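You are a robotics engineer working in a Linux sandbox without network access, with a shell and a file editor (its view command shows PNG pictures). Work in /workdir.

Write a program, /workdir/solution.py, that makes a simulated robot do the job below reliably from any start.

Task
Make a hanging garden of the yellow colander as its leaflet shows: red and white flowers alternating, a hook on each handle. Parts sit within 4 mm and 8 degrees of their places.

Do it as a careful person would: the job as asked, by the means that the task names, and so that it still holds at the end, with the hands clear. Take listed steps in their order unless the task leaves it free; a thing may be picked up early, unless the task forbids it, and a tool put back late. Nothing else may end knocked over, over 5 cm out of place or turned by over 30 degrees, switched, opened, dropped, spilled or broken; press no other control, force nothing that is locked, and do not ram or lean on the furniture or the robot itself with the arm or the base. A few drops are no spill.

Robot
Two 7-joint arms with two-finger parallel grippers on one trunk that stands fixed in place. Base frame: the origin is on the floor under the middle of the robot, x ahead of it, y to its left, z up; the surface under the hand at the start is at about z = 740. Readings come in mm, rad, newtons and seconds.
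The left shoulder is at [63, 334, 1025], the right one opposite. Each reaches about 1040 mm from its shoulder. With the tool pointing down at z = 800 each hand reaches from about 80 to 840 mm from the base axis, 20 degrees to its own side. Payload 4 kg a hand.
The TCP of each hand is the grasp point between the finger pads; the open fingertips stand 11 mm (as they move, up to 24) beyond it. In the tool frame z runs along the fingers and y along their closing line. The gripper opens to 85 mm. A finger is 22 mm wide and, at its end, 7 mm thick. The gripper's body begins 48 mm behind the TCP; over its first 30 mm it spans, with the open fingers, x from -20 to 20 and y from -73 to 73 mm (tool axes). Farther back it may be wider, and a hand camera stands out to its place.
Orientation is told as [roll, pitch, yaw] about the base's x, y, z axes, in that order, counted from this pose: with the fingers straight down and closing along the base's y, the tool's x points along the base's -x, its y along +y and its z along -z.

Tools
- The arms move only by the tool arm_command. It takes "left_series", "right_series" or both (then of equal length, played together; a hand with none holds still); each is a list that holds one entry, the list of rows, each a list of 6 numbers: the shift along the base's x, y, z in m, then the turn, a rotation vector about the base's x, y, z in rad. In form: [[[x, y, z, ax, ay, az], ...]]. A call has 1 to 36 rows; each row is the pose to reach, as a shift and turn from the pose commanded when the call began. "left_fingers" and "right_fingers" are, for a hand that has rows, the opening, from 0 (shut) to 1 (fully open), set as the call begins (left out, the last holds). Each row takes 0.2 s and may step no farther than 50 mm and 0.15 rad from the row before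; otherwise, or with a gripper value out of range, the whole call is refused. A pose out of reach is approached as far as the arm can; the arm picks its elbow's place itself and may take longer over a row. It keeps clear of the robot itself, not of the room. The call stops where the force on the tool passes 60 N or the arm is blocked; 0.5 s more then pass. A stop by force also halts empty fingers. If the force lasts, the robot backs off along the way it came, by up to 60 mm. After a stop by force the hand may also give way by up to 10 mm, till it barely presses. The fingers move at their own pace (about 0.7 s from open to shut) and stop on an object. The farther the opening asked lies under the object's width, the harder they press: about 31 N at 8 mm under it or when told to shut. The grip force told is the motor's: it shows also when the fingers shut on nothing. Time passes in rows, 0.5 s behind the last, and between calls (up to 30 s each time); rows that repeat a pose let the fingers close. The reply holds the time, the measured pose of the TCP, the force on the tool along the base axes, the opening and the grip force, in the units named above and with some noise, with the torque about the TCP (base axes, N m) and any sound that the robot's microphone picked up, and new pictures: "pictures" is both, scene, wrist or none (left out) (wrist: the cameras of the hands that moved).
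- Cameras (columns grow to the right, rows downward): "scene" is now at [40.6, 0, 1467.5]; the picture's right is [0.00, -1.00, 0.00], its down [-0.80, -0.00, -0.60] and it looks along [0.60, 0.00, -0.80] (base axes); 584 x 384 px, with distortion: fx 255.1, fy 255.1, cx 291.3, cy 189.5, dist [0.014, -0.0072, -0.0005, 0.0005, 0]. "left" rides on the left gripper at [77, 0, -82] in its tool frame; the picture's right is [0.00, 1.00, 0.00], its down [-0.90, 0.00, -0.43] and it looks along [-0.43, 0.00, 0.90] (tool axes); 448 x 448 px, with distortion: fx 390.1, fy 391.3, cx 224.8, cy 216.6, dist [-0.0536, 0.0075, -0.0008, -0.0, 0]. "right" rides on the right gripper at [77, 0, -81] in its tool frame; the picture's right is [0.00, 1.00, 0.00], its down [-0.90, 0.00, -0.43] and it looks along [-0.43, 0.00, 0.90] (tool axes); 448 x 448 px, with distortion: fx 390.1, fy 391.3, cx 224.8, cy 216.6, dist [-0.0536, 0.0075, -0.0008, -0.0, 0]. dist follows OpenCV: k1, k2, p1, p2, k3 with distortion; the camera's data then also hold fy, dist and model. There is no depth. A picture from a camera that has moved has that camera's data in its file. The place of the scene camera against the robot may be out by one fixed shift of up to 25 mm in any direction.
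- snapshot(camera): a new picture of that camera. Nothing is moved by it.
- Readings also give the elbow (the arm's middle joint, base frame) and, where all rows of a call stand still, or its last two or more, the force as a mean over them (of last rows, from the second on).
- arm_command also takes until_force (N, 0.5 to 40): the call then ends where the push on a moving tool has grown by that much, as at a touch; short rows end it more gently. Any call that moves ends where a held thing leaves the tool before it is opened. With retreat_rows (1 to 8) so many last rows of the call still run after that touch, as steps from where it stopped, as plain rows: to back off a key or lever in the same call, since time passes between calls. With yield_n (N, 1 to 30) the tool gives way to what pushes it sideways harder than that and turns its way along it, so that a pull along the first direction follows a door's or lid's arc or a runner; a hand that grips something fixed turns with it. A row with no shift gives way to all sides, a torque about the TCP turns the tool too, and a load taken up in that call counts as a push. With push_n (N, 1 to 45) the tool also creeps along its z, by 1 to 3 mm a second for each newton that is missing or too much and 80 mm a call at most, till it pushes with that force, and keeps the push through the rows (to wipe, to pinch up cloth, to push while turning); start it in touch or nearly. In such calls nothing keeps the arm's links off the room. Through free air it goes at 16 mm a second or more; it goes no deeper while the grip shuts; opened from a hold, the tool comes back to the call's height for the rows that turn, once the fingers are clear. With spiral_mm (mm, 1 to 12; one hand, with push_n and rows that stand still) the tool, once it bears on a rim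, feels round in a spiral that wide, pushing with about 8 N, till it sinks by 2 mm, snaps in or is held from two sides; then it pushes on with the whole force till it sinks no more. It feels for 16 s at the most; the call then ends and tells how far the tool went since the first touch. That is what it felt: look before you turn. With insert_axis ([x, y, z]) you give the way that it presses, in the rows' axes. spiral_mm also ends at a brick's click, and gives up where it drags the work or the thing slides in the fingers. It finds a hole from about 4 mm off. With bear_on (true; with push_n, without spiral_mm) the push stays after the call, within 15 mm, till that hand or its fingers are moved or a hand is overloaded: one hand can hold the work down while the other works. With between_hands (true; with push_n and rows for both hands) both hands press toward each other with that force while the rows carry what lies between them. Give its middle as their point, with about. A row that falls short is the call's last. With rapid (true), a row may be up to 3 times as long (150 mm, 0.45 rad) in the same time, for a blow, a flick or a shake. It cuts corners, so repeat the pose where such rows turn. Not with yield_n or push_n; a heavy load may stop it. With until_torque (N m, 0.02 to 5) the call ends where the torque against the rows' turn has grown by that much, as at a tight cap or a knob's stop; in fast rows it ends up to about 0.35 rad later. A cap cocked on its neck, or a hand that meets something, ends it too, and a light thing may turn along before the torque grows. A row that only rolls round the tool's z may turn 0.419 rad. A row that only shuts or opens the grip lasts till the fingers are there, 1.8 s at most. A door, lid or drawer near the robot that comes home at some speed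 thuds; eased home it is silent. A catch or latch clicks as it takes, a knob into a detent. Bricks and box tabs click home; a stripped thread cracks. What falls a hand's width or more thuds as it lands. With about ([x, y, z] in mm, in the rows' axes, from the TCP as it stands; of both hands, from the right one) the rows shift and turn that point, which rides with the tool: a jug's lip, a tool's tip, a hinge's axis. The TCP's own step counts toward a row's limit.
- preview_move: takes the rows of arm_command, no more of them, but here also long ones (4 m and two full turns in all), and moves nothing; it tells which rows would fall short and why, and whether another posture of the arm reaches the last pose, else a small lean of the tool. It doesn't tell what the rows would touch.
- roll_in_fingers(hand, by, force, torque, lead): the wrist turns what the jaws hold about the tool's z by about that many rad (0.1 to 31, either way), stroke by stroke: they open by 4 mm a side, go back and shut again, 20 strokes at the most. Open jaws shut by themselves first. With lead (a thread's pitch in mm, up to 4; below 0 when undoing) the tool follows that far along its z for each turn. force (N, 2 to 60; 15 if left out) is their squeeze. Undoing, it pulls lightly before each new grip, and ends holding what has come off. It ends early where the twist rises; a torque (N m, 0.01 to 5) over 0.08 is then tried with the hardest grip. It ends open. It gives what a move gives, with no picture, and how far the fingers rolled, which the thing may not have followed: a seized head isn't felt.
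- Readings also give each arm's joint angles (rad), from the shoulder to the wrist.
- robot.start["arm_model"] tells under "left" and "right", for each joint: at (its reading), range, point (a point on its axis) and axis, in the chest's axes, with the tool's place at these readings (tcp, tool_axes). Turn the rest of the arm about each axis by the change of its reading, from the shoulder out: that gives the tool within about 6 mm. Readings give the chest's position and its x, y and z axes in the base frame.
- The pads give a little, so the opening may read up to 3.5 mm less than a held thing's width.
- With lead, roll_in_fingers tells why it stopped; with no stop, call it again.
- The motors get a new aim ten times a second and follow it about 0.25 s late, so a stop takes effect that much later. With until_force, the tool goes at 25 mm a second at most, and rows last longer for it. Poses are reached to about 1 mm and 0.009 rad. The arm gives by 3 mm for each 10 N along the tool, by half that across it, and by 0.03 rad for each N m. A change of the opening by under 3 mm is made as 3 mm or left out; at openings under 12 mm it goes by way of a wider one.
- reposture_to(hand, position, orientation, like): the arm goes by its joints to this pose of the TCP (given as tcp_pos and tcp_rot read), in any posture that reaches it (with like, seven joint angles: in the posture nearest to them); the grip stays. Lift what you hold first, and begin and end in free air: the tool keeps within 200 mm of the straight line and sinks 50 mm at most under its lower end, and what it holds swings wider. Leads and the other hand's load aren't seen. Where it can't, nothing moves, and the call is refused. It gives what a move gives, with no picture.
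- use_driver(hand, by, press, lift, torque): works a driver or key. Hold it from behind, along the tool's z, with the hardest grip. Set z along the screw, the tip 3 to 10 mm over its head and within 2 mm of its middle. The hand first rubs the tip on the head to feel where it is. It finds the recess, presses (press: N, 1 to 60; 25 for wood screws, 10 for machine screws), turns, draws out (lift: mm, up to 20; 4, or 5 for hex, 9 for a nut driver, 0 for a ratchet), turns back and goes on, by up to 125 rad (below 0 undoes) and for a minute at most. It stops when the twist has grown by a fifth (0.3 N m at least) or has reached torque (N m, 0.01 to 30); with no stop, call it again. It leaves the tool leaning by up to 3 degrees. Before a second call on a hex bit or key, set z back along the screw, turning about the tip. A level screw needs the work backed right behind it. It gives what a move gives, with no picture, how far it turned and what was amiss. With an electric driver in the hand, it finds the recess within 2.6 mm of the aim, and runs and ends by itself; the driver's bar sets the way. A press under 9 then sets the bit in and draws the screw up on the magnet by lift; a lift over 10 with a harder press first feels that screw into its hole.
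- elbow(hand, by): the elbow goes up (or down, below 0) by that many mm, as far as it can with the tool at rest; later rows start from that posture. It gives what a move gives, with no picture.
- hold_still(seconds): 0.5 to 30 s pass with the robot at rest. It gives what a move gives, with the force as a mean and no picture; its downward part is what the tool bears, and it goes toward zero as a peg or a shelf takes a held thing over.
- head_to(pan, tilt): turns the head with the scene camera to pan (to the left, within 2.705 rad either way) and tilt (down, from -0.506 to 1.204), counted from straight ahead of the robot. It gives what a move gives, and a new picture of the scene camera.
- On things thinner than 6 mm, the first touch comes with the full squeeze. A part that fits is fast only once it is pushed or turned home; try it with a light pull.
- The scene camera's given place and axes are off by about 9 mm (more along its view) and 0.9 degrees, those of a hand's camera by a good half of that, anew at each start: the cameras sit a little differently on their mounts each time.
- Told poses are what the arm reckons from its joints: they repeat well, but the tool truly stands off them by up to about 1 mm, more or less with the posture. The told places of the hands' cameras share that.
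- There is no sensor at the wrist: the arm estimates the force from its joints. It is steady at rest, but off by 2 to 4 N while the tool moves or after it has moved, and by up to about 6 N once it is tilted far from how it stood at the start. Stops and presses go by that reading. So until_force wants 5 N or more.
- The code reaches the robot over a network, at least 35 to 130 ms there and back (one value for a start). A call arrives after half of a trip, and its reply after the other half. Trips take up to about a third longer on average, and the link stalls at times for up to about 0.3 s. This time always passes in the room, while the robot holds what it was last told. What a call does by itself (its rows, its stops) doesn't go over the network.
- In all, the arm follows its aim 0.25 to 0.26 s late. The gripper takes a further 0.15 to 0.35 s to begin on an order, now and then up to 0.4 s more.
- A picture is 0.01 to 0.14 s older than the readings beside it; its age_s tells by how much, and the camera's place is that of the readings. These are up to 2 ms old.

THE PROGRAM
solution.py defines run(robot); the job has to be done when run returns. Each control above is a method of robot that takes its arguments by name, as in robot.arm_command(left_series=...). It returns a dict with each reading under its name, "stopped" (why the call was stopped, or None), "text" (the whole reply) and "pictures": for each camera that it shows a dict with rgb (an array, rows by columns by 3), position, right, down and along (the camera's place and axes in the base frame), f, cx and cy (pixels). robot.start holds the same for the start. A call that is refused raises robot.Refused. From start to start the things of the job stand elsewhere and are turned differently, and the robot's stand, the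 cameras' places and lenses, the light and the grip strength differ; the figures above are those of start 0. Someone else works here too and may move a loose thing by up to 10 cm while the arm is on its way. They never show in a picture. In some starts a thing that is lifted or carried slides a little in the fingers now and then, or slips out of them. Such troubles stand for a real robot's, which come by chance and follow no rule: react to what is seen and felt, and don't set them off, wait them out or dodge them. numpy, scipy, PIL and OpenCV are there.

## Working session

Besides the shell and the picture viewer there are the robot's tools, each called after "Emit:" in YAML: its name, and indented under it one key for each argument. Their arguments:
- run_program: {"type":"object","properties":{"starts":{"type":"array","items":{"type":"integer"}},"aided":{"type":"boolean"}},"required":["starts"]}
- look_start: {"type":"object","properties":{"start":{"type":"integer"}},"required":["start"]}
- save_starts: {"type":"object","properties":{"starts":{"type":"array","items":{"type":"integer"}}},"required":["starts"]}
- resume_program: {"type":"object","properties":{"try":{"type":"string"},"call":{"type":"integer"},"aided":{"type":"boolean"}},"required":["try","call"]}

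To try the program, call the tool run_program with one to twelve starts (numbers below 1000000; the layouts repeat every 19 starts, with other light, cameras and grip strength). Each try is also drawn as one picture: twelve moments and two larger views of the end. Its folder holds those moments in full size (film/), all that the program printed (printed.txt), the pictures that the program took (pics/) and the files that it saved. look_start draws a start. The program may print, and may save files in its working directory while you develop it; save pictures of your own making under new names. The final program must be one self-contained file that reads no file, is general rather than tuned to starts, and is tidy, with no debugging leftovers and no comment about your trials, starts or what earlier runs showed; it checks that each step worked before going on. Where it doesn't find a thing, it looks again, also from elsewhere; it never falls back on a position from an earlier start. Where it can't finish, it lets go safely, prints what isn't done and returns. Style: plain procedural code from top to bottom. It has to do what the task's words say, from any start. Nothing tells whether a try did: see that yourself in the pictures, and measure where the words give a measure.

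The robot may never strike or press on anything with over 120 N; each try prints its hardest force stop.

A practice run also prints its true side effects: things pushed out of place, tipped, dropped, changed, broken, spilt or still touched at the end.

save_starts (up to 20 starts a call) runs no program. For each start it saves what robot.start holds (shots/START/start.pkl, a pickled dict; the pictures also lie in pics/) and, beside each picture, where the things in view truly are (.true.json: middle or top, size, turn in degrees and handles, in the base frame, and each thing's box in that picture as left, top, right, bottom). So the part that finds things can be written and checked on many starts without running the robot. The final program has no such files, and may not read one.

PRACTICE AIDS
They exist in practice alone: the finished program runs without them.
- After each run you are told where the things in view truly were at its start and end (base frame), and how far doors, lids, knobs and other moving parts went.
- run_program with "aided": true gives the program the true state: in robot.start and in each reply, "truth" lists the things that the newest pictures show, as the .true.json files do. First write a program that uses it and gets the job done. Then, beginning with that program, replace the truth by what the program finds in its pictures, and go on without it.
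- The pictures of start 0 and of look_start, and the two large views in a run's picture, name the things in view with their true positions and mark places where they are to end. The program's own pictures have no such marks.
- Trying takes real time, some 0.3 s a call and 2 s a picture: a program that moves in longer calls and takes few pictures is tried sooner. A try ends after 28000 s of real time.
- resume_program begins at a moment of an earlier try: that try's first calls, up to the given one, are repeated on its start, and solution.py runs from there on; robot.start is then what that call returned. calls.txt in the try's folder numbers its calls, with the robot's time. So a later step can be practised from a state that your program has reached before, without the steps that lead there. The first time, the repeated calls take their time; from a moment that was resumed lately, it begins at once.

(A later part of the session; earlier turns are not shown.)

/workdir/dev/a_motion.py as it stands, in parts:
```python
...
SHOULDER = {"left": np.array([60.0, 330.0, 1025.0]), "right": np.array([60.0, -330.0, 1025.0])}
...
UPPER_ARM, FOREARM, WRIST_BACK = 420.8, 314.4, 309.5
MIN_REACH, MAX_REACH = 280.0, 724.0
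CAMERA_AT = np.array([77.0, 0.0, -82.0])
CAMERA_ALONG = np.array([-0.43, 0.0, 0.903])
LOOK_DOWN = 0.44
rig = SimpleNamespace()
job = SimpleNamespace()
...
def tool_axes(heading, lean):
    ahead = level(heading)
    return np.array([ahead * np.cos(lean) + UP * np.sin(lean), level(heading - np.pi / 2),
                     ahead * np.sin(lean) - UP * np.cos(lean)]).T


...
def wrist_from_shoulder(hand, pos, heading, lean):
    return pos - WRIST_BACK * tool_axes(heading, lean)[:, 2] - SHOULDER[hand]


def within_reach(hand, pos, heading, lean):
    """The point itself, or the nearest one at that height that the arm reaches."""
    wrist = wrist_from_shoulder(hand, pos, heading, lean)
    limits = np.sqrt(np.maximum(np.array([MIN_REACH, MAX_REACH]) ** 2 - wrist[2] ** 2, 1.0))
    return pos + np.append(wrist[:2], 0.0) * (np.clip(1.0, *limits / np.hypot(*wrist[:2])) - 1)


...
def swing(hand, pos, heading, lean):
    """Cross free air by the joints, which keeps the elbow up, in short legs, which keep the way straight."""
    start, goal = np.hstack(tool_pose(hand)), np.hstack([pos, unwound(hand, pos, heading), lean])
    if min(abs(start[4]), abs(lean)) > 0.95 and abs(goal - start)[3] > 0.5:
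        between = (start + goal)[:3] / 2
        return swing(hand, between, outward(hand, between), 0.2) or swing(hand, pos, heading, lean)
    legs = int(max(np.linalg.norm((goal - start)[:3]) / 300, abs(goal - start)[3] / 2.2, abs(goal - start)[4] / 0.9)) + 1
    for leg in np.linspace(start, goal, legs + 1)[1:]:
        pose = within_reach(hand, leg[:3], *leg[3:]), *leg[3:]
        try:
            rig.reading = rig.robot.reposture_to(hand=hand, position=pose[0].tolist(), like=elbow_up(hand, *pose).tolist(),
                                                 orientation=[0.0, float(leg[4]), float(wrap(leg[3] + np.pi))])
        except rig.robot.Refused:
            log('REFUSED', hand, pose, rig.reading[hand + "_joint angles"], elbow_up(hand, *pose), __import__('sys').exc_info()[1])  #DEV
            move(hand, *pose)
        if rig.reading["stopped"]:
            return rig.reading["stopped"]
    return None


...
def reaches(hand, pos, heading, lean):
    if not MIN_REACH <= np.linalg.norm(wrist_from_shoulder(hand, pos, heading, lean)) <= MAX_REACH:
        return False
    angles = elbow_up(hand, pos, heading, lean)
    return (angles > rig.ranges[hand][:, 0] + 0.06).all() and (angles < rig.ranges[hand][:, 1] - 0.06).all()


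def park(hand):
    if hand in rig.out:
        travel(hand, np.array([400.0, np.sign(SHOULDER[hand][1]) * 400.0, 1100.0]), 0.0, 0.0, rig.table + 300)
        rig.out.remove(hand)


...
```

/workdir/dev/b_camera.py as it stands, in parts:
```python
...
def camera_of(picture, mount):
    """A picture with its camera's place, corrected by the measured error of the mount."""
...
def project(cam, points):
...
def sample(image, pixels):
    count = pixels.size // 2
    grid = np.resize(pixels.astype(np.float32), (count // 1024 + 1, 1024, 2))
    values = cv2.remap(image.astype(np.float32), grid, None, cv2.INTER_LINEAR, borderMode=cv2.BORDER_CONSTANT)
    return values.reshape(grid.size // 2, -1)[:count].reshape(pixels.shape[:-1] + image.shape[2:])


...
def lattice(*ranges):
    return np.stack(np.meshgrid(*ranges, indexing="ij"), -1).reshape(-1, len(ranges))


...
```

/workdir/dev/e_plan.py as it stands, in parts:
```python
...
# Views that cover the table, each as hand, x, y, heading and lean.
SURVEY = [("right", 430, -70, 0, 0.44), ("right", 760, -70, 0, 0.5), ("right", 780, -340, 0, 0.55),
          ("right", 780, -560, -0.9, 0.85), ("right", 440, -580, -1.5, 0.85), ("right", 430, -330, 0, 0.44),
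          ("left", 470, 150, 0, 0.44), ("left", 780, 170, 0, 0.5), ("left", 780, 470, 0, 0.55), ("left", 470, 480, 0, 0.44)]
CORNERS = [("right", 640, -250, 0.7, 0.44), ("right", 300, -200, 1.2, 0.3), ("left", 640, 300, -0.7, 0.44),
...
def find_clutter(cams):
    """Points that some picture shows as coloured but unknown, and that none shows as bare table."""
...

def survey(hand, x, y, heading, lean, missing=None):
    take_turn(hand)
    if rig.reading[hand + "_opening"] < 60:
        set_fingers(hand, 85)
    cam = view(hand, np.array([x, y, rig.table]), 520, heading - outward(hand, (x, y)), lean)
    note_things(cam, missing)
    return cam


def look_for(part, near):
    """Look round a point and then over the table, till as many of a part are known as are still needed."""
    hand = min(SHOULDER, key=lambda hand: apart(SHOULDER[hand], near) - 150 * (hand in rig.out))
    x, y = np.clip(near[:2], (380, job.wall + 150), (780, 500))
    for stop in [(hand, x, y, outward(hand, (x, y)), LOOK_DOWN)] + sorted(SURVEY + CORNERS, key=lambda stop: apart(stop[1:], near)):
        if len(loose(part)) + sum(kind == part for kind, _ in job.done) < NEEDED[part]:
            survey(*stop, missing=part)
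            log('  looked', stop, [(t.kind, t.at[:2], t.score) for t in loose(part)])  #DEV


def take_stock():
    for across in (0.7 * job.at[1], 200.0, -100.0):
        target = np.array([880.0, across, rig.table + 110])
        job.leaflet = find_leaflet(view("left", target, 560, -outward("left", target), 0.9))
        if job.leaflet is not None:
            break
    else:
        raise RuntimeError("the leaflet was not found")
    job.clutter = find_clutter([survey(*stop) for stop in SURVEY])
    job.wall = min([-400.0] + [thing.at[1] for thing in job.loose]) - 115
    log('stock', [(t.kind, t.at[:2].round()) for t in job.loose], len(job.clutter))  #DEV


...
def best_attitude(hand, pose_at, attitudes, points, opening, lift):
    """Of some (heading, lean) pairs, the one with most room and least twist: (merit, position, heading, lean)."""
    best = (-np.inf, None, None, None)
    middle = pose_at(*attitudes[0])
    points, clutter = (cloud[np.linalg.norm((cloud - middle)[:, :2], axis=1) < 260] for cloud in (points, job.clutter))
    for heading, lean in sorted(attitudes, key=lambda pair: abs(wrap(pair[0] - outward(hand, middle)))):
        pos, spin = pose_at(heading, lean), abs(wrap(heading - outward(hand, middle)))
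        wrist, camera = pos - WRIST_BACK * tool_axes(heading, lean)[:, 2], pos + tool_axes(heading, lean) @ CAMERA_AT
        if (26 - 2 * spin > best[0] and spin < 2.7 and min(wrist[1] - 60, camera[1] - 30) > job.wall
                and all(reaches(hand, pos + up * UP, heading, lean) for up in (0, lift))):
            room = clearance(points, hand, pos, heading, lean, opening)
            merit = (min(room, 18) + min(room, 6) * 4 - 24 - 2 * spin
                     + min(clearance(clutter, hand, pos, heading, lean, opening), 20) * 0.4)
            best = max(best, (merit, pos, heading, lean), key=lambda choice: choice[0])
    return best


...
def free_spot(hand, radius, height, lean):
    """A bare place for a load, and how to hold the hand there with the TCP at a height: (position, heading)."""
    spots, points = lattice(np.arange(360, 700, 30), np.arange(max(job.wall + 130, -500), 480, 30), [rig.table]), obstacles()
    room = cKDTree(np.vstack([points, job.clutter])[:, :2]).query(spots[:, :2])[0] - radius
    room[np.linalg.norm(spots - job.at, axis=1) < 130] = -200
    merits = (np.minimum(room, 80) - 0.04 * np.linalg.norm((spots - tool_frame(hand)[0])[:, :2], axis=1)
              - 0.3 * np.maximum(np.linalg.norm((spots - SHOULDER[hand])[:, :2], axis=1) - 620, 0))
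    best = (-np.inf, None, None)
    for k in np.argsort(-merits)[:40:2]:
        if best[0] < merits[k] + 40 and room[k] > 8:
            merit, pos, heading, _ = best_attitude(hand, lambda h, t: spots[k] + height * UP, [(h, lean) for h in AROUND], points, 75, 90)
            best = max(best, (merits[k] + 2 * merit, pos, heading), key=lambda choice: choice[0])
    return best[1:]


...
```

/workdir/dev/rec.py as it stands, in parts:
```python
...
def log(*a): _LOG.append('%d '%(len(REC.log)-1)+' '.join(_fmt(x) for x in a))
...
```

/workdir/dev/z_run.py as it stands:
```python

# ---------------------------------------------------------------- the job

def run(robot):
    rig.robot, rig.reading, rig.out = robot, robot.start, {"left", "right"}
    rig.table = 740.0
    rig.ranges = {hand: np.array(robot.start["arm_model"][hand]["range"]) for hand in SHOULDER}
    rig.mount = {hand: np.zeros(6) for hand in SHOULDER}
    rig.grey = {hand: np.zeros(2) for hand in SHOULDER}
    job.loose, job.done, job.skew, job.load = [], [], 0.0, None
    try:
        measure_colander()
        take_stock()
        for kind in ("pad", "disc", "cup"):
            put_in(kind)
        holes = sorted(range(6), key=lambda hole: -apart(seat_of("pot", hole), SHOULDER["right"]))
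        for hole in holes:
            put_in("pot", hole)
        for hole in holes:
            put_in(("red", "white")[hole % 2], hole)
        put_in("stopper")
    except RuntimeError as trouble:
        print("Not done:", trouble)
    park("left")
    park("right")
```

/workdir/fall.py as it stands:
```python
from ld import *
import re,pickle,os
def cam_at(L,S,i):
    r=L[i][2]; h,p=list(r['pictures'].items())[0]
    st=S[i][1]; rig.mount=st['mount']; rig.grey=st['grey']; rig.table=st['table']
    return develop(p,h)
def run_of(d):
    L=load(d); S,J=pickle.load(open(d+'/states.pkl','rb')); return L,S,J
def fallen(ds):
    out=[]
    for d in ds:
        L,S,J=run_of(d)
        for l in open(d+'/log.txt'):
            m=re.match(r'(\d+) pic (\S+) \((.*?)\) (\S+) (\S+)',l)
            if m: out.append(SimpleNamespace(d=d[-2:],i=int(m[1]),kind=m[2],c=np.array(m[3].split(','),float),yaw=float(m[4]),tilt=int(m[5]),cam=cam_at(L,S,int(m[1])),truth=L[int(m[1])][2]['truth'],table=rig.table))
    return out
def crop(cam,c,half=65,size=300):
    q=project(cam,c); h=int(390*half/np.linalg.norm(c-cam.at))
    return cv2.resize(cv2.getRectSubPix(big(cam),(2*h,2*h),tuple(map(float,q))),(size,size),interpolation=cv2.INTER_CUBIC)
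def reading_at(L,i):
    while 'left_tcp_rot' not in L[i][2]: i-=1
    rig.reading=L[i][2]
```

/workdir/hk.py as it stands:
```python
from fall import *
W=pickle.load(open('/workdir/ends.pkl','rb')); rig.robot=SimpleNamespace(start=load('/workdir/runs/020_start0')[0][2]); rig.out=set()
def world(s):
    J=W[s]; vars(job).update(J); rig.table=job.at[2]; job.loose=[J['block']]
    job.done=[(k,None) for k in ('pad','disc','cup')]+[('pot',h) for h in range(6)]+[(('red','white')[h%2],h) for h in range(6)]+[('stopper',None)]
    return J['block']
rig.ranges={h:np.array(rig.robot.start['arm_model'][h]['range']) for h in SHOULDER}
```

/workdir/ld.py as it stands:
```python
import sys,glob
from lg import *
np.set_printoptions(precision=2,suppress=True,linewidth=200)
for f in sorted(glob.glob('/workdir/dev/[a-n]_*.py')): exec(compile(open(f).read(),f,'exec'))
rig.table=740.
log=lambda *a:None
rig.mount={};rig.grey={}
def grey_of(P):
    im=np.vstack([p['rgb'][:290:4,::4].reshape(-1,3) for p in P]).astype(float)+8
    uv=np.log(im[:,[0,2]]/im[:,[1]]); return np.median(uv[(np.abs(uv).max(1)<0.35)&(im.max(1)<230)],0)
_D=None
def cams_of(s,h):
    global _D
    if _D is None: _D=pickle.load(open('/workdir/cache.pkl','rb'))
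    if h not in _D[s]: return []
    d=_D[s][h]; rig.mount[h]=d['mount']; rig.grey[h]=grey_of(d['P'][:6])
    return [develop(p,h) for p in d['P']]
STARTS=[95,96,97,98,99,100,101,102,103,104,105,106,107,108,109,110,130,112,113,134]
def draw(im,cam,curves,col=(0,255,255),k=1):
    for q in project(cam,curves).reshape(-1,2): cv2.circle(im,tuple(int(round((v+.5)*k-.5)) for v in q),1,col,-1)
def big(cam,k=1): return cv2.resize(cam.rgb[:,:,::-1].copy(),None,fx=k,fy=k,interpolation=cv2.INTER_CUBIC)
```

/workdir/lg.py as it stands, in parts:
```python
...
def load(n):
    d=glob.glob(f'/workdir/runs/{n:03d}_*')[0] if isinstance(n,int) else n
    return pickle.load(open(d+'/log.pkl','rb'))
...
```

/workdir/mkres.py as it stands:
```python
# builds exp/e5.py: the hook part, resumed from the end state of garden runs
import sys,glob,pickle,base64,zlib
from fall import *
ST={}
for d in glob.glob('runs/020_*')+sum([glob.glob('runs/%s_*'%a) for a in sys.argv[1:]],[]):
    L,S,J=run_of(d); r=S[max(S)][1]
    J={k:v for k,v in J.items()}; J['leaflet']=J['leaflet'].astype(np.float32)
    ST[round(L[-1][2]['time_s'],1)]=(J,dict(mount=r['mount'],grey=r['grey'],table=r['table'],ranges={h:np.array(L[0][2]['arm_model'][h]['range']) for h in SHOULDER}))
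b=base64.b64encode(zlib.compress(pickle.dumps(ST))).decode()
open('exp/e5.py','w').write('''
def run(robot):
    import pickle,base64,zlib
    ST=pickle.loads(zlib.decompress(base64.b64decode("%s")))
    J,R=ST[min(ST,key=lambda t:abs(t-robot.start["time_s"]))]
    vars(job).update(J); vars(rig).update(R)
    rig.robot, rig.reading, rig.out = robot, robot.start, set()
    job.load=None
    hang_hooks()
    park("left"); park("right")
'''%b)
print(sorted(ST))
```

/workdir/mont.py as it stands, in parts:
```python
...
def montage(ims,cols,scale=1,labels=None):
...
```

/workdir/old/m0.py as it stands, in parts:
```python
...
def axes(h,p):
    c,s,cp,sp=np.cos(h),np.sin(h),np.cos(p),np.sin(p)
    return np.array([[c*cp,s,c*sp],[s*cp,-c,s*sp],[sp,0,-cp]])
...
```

Emit:
run_program:
  starts: [16,4]
  aided: true

```text
start 16: the program ran to its end; ended at 33 s after 7 calls; force stops 0; side effects: none; picture: runs/026_start16/film.png
truly, at the start (base frame, mm): yellow colander middle [506.0, 252.0, 805.0], turned -8.0 degrees; blue cup stopper middle [720.0, 427.0, 756.0], turned -107.0 degrees; cork pot disc middle [546.0, 545.0, 751.0], turned 89.0 degrees; clay watering cup middle [717.0, 258.0, 780.0], turned 64.0 degrees; round drain pad middle [714.0, 350.0, 750.0], turned 95.0 degrees; white flower plug middle [639.0, -340.0, 788.0], turned 14.0 degrees; red flower plug middle [582.0, -97.0, 788.0], turned 0.0 degrees; little clay pot middle [511.0, -178.0, 767.0], turned -139.0 degrees; white flower plug middle [744.0, -388.0, 788.0], turned -175.0 degrees; little clay pot middle [550.0, 6.0, 767.0], turned -78.0 degrees; red flower plug middle [736.0, -193.0, 788.0], turned 103.0 degrees; little clay pot middle [709.0, -51.0, 767.0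], turned -110.0 degrees; large steel hook middle [831.0, -120.0, 770.0], turned -66.0 degrees; little clay pot middle [619.0, -171.0, 767.0], turned 168.0 degrees; red flower plug middle [439.0, -62.0, 788.0], turned -140.0 degrees; little clay pot middle [700.0, 33.0, 767.0], turned 80.0 degrees
truly, at the end (base frame, mm): yellow colander middle [506.0, 252.0, 805.0], turned -8.0 degrees; cork pot disc middle [546.0, 545.0, 751.0], turned 89.0 degrees; clay watering cup middle [717.0, 258.0, 780.0], turned 64.0 degrees; round drain pad middle [714.0, 350.0, 750.0], turned 95.0 degrees; white flower plug middle [639.0, -340.0, 788.0], turned 14.0 degrees; red flower plug middle [582.0, -97.0, 788.0], turned 0.0 degrees; little clay pot middle [511.0, -178.0, 767.0], turned -139.0 degrees; little clay pot middle [550.0, 6.0, 767.0], turned -78.0 degrees; little clay pot middle [709.0, -51.0, 767.0], turned -110.0 degrees; little clay pot middle [619.0, -171.0, 767.0], turned 168.0 degrees; red flower plug middle [439.0, -62.0, 788.0], turned -140.0 degrees; little clay pot middle [700.0, 33.0, 767.0], turned 80.0 degrees; little clay pot middle [402.0, 51.0, 767.0], turned -57.0 degrees; white flower plug middle [492.0, -334.0, 788.0], turned 8.0 degrees

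start 4: the program ran to its end; ended at 32 s after 7 calls; force stops 0; side effects: none; picture: runs/026_start4/film.png
truly, at the start (base frame, mm): yellow colander middle [503.0, 137.0, 805.0], turned -179.0 degrees; blue cup stopper middle [867.0, 506.0, 756.0], turned 99.0 degrees; cork pot disc middle [482.0, 464.0, 751.0], turned 137.0 degrees; clay watering cup middle [895.0, 424.0, 780.0], turned 179.0 degrees; round drain pad middle [737.0, 362.0, 750.0], turned -17.0 degrees; white flower plug middle [725.0, -355.0, 788.0], turned -50.0 degrees; red flower plug middle [556.0, -187.0, 788.0], turned -177.0 degrees; little clay pot middle [433.0, -306.0, 767.0], turned -142.0 degrees; white flower plug middle [537.0, -299.0, 788.0], turned -84.0 degrees; little clay pot middle [526.0, -416.0, 767.0], turned -167.0 degrees; red flower plug middle [676.0, -83.0, 788.0], turned -119.0 degrees; little clay pot middle [644.0, -219.0, 767.0], turned -94.0 degrees; large steel hook middle [758.0, -135.0, 770.0], turned -95.0 degrees; little clay pot middle [716.0, 44.0, 767.0], turned 17.0 degrees; red flower plug middle [872.0, -149.0, 788.0], turned 175.0 degrees; little clay pot middle [620.0, -321.0, 767.0], turned 151.0 degrees
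truly, at the end (base frame, mm): yellow colander middle [503.0, 137.0, 805.0], turned -179.0 degrees; cork pot disc middle [482.0, 464.0, 751.0], turned 137.0 degrees; clay watering cup middle [895.0, 424.0, 780.0], turned 179.0 degrees; round drain pad middle [737.0, 362.0, 750.0], turned -17.0 degrees; white flower plug middle [725.0, -355.0, 788.0], turned -50.0 degrees; red flower plug middle [556.0, -187.0, 788.0], turned -177.0 degrees; little clay pot middle [433.0, -306.0, 767.0], turned -142.0 degrees; white flower plug middle [537.0, -299.0, 788.0], turned -84.0 degrees; red flower plug middle [676.0, -83.0, 788.0], turned -119.0 degrees; little clay pot middle [644.0, -219.0, 767.0], turned -94.0 degrees; little clay pot middle [716.0, 44.0, 767.0], turned 17.0 degrees; little clay pot middle [620.0, -321.0, 767.0], turned 151.0 degrees; little clay pot middle [535.0, -76.0, 767.0], turned -98.0 degrees; white flower plug middle [334.0, -63.0, 788.0], turned 119.0 degrees; hook block middle [754.0, -167.0, 752.0], turned -95.0 degrees
```

```bash
cd /workdir; python - <<'E'
from fall import *
ims=[cv2.imread(f) for s in (16,4) for f in sorted(glob.glob('runs/026_start%d/pics/*scene.png'%s))[-3:][::-1]]
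cv2.imwrite('/tmp/m.png',montage(ims,3))
E
```

```text
(no output)
```

View /tmp/m.png

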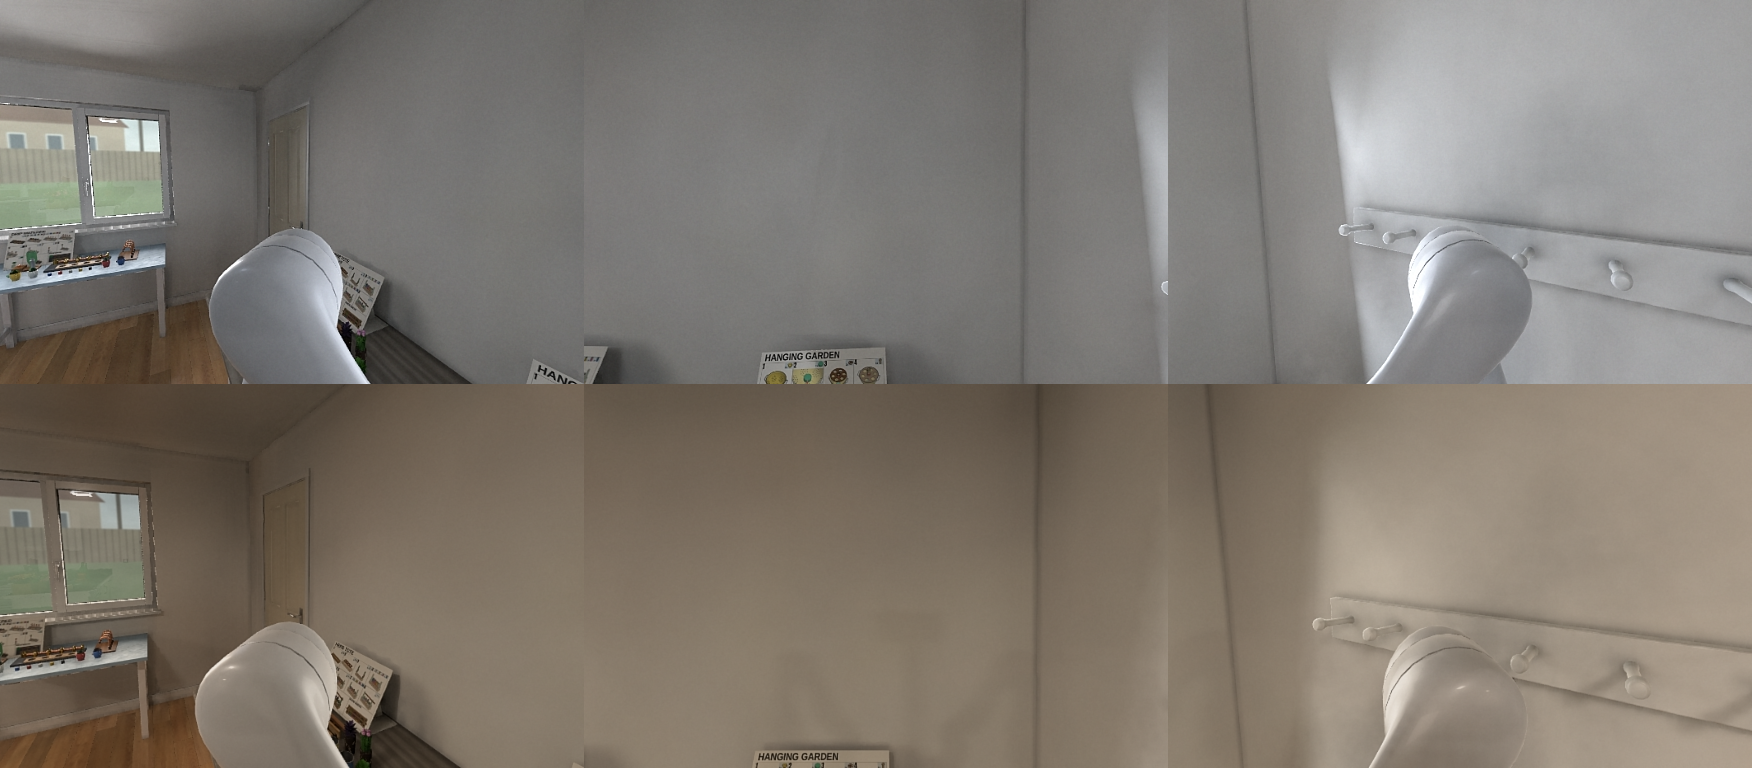

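```bash
cd /workdir; python - <<'E'
from hk import *
def find_wall(cam):
    ys=np.arange(-440,-960,-3.); G=lattice(np.arange(300,800,10),ys,[rig.table]).reshape(-1,len(ys),3)
    px=project(cam,G); b=np.log(sample(cam.rgb.mean(2),px)+10); inside=((px>3)&(px<np.array(cam.rgb.shape[1::-1])-4)).all(2)
    st=np.where(inside[:,6:]&inside[:,:-6],np.clip(b[:,6:]-b[:,:-6],-0.4,0.4),0).mean(0)
    return ys[st.argmax()+3],st.max(),np.sort(st[np.abs(np.arange(len(st))-st.argmax())>8])[-1]
WALL={}
for s in range(19):
    d=[x for x in sorted(glob.glob('runs/0*_start*')) if int(x.split('start')[1])%19==s and os.path.exists(x+'/states.pkl') and int(x[5:8]) in range(14,21)][-1]
    L,S,J=run_of(d); c=camera_of(L[0][2]['pictures']['scene'],np.zeros(6)); rig.table=740.
    a=find_wall(c); idx=[i for i in sorted(S)][13:19]; o=[]
    for i in idx[3:]:
        c=cam_at(L,S,i); o.append(find_wall(c))
    WALL[s]=max(o,key=lambda x:x[1])[0]
    print(s,np.round(a,2),[np.round(x,2) for x in o],round(J['wall']), round(J['leaflet'][:,1].min()-WALL[s]))
pickle.dump(WALL,open('wall.pkl','wb'))
for s in (16,4):
    L=load('runs/026_start%d'%s); c=camera_of(L[-3][2]['pictures']['scene'],np.zeros(6))
    P={16:dict(topend=(187,208),botend=(187,243),topr=(583,248),botr=(583,326),base=(450,268),base1=(199,229),tip=(455,281),tip1=(176,230)),4:dict(topend=(163,213),botend=(163,247),topr=(583,260),botr=(583,345),base=(464,285),base1=(180,238),tip=(470,302),tip1=(149,240))}[s]
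    for k,p in P.items():
        f=cv2.undistortPoints(np.array(p,float).reshape(1,1,2),c.lens,c.dist).ravel(); r=c.axes@[*f,1]
        print(s,k,[(c.at+r*(WALL[s]+off-c.at[1])/r[1]).round() for off in ((18,) if 'tip' not in k else (70,90,110))])
E
```

```text
0 [-695.      0.32    0.09] [array([-695.  ,    0.21,    0.05]), array([-695.  ,    0.38,    0.07]), array([-560.  ,    0.08,    0.03])] -652 478
1 [-680.      0.37    0.1 ] [array([-698.  ,    0.21,    0.07]), array([-689.  ,    0.36,    0.05]), array([-542.  ,    0.03,    0.02])] -671 491
2 [-644.      0.35    0.08] [array([-638.  ,    0.23,    0.06]), array([-641.  ,    0.38,    0.07]), array([-497.  ,    0.02,    0.02])] -588 480
3 [-629.      0.31    0.09] [array([-638.  ,    0.24,    0.06]), array([-641.  ,    0.37,    0.07]), array([-545.  ,    0.04,    0.04])] -594 468Traceback (most recent call last):
  File "<stdin>", line 14, in <module>
ValueError: max() iterable argument is empty
```

```bash
cd /workdir; cat > tw.py <<'E'
from hk import *
def find_wall(cam):
    ys=np.arange(-440,-960,-3.); G=lattice(np.arange(300,800,10),ys,[rig.table]).reshape(-1,len(ys),3)
    px=project(cam,G); b=np.log(sample(cam.rgb.mean(2),px)+10); inside=((px>3)&(px<np.array(cam.rgb.shape[1::-1])-4)).all(2)
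    st=np.where(inside[:,6:]&inside[:,:-6],np.clip(b[:,6:]-b[:,:-6],-0.4,0.4),0).mean(0)
    return ys[st.argmax()+3],st.max(),np.sort(st[np.abs(np.arange(len(st))-st.argmax())>8])[-1]
WALL={}
for s in range(19):
  for d in [x for x in sorted(glob.glob('runs/0*_start*')) if int(x.split('start')[1])%19==s and os.path.exists(x+'/states.pkl') and int(x[5:8]) in range(14,21)]:
    L,S,J=run_of(d); c=camera_of(L[0][2]['pictures']['scene'],np.zeros(6)); rig.table=740.
    a=find_wall(c); idx=[i for i in sorted(S)][16:18]; o=[]
    if len(idx)<2: continue
    for i in idx:
        c=cam_at(L,S,i); o.append(find_wall(c))
    WALL[s]=max(o,key=lambda x:x[1])[0]
    print(s,np.round(a,2),*[np.round(x,2) for x in o],round(J['wall']), round(J['leaflet'][:,1].min()-WALL[s])); break
pickle.dump(WALL,open('wall.pkl','wb'))
for s in (16,4):
    L=load('runs/026_start%d'%s); c=camera_of(L[-3][2]['pictures']['scene'],np.zeros(6))
    P={16:dict(topend=(187,208),botend=(187,243),topr=(583,248),botr=(583,326),base=(450,268),base1=(199,229),tip=(455,281),tip1=(176,230)),4:dict(topend=(163,213),botend=(163,247),topr=(583,260),botr=(583,345),base=(464,285),base1=(180,238),tip=(470,302),tip1=(149,240))}[s]
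    for k,p in P.items():
        f=cv2.undistortPoints(np.array(p,float).reshape(1,1,2),c.lens,c.dist).ravel(); r=c.axes@[*f,1]
        print(s,k,*[(c.at+r*(WALL[s]+off-c.at[1])/r[1]).round() for off in ((18,) if 'tip' not in k else (70,90,110))])
E
python tw.py
```

```text
0 [-695.      0.32    0.09] [-698.      0.21    0.06] [-692.      0.38    0.07] -652 474
1 [-680.      0.37    0.1 ] [-689.      0.21    0.07] [-686.      0.37    0.07] -672 487
2 [-644.      0.35    0.08] [-638.      0.23    0.06] [-641.      0.38    0.07] -588 480
3 [-629.      0.31    0.09] [-638.      0.24    0.06] [-641.      0.37    0.07] -594 468
4 [-527.      0.3     0.11] [-545.      0.23    0.09] [-542.      0.35    0.08] -531 479
5 [-737.      0.28    0.07] [-734.      0.19    0.04] [-737.      0.37    0.06] -717 460
6 [-629.      0.38    0.08] [-644.      0.23    0.06] [-641.      0.38    0.06] -566 477
7 [-647.      0.27    0.09] [-638.      0.24    0.04] [-644.      0.37    0.06] -629 480
8 [-668.      0.25    0.1 ] [-644.      0.24    0.05] [-647.      0.37    0.05] -564 486
9 [-842.      0.19    0.08] [-839.      0.13    0.08] [-839.      0.32    0.07] -802 492
10 [-797.      0.26    0.12] [-791.      0.17    0.09] [-800.      0.32    0.11] -748 471
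11 [-698.      0.24    0.07] [-647.      0.23    0.06] [-644.      0.35    0.07] -608 481
12 [-803.      0.36    0.09] [-797.      0.17    0.04] [-794.      0.4     0.09] -737 484
13 [-758.      0.38    0.09] [-740.      0.2     0.09] [-737.      0.4     0.08] -657 495
14 [-719.      0.33    0.06] [-692.      0.22    0.05] [-695.      0.38    0.06] -626 480
15 [-764.      0.33    0.07] [-740.      0.21    0.08] [-737.      0.38    0.05] -636 470
16 [-551.      0.37    0.07] [-551.      0.21    0.09] [-548.      0.36    0.06] -515 504
17 [-692.      0.28    0.11] [-743.      0.18    0.06] [-740.      0.35    0.11] -691 477
18 [-731.      0.37    0.12] [-737.      0.21    0.11] [-737.      0.38    0.09] -658 474
16 topend [ 501. -530. 1462.]
16 botend [ 506. -530. 1373.]
16 topr [-177. -530. 1467.]
16 botr [-186. -530. 1370.]
16 base [ -45. -530. 1417.]
16 base1 [ 463. -530. 1414.]
16 tip [ -45. -478. 1420.] [ -43. -458. 1428.] [ -40. -438. 1436.]
16 tip1 [ 477. -478. 1422.] [ 450. -458. 1430.] [ 424. -438. 1438.]
4 topend [ 522. -524. 1456.]
4 botend [ 527. -524. 1379.]
4 topr [-145. -524. 1460.]
4 botr [-153. -524. 1364.]
4 base [ -38. -524. 1409.]
4 base1 [ 473. -524. 1406.]
4 tip [ -39. -472. 1411.] [ -37. -452. 1420.] [ -35. -432. 1429.]
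4 tip1 [ 500. -472. 1412.] [ 472. -452. 1421.] [ 444. -432. 1429.]
```

```bash
cd /workdir; python - <<'E'
p='/workdir/dev/a_motion.py'; s=open(p).read()
s=s.replace('''MIN_REACH, MAX_REACH = 280.0, 724.0
''','''MIN_REACH, MAX_REACH = 280.0, 724.0
OFF_THE_WALL = 160.0  # The wrist keeps this far from the wall on the right, which carries a rail of pegs.
''')
s=s.replace('''    """The point itself, or the nearest one at that height that the arm reaches."""
    wrist = wrist_from_shoulder(hand, pos, heading, lean)
''','''    """The point itself, or the nearest one at that height that the arm reaches clear of the wall."""
    wrist = wrist_from_shoulder(hand, pos, heading, lean)
    inward = (0.0, max(0.0, rig.wall + OFF_THE_WALL - wrist[1] - SHOULDER[hand][1]), 0.0)
    pos, wrist = pos + inward, wrist + inward
''')
s=s.replace('''    if not MIN_REACH <= np.linalg.norm(wrist_from_shoulder(hand, pos, heading, lean)) <= MAX_REACH:
''','''    wrist = wrist_from_shoulder(hand, pos, heading, lean)
    if not MIN_REACH <= np.linalg.norm(wrist) <= MAX_REACH or wrist[1] + SHOULDER[hand][1] < rig.wall + OFF_THE_WALL:
''')
a=s.index('    if min(abs(start[4]), abs(lean)) > 0.95'); b=s.index('        pose = within_reach(hand, leg[:3]')
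s=s[:a]+'''    stops = [start, goal]
    if abs(goal - start)[3] > 0.5:
        stops[1:1] = [np.append(stop[:4], np.clip(stop[4], -0.1, 0.4)) for stop in stops if not -0.5 < stop[4] < 0.95]
    for leg in np.vstack([np.linspace(a, b, int(max(np.linalg.norm((b - a)[:3]) / 300, *abs(b - a)[3:] / (2.2, 0.9))) + 2)[1:]
                          for a, b in zip(stops, stops[1:])]):
'''+s[b:]
s=s.replace("np.sign(SHOULDER[hand][1]) * 400.0, 1100.0","np.sign(SHOULDER[hand][1]) * 380.0, 1100.0")
open(p,'w').write(s)

p='/workdir/dev/e_plan.py'; s=open(p).read()
s=s.replace('''SURVEY = [("right", 430, -70, 0, 0.44), ("right", 760, -70, 0, 0.5), ("right", 780, -340, 0, 0.55),
          ("right", 780, -560, -0.9, 0.85), ("right", 440, -580, -1.5, 0.85), ("right", 430, -330, 0, 0.44),
''','''SURVEY = [("right", 440, -580, -1.5, 0.85), ("right", 780, -560, -0.9, 0.85), ("right", 780, -340, 0, 0.55),
          ("right", 760, -70, 0, 0.5), ("right", 430, -70, 0, 0.44), ("right", 430, -330, 0, 0.44),
''')
s=s.replace("(380, job.wall + 150)","(380, rig.wall + 150)").replace("max(job.wall + 130, -500)","max(rig.wall + 150, -500)")
s=s.replace('''    job.clutter = find_clutter([survey(*stop) for stop in SURVEY])
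    job.wall = min([-400.0] + [thing.at[1] for thing in job.loose]) - 115
    log('stock', ''','''    cams = [survey(*stop) for stop in SURVEY]
    job.clutter, rig.wall = find_clutter(cams), find_wall(cams)
    log('stock', rig.wall, ''')
s=s.replace('''        wrist, camera = pos - WRIST_BACK * tool_axes(heading, lean)[:, 2], pos + tool_axes(heading, lean) @ CAMERA_AT
        if (26 - 2 * spin > best[0] and spin < 2.7 and min(wrist[1] - 60, camera[1] - 30) > job.wall
''','''        corners = pos + np.array([(100, 0, -83), (0, 75, -48), (0, -75, -48), (0, 0, 25)]) @ tool_axes(heading, lean).T
        if (26 - 2 * spin > best[0] and spin < 2.7 and corners[:, 1].min() > rig.wall + 22
''')
s=s.replace('''def survey(hand,''','''def find_wall(cams):
    """Where the table ends at the lighter wall on the right."""
    across, steps = np.arange(-440, -960, -3), 0
    for cam in cams:
        pixels = project(cam, lattice(np.arange(300, 800, 10), across, [rig.table])).reshape(-1, len(across), 2)
        shade, inside = np.log(sample(cam.bright, pixels) + 1), (np.abs(pixels - 224) < 220).all(2)
        steps += (np.clip(shade[:, 6:] - shade[:, :-6], -0.4, 0.4) * (inside[:, 6:] & inside[:, :-6])).mean(0)
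    return across[steps.argmax() + 3] if steps.max() > 0.3 else rig.wall


def survey(hand,''')
open(p,'w').write(s)
p='/workdir/dev/z_run.py'; s=open(p).read()
s=s.replace("rig.table = 740.0","rig.table, rig.wall = 740.0, -520.0")
open(p,'w').write(s)
E
sed -i 's/^rig.table=740\./rig.table=740.; rig.wall=-520./' ld.py
sed -i "s/rig.table=job.at\[2\];/rig.table=job.at[2]; rig.wall=pickle.load(open('\/workdir\/wall.pkl','rb'))[s];/" hk.py
sed -i "s/table=r\['table'\],/table=r['table'],wall=r.get('wall') or pickle.load(open('wall.pkl','rb'))[int(d.split('start')[1])%19],/" mkres.py
python - <<'E'
from fall import *
d='runs/025_start16'; L,S,J=run_of(d); ims=[]
for i in (32,70,134,168,78,80,92,100,176,180,107): ims.append(big(cam_at(L,S,i)))
ims.append(big(cam_at(L,S,[i for i in sorted(S) if i>187][0])))
cv2.imwrite('/tmp/m.png',montage(ims,4))
E
tail -5 runs/025_start16/log.txt
```

```text
186   in None (0.40, 1.10, 0.80)
187   in None (1.00, 0.90, 1.80)
193   handle [0.1 -0.1 0.0] 0.53 T[0.8 0.7 0.9] yaw -8 tilt 0
193   hung [0.0 0.2 0.0] 0.42 T[-270.4 40.1 -0.8] yaw -8 tilt 175
202   side [0.0 -0.5 0.0] 0.46 T none
```

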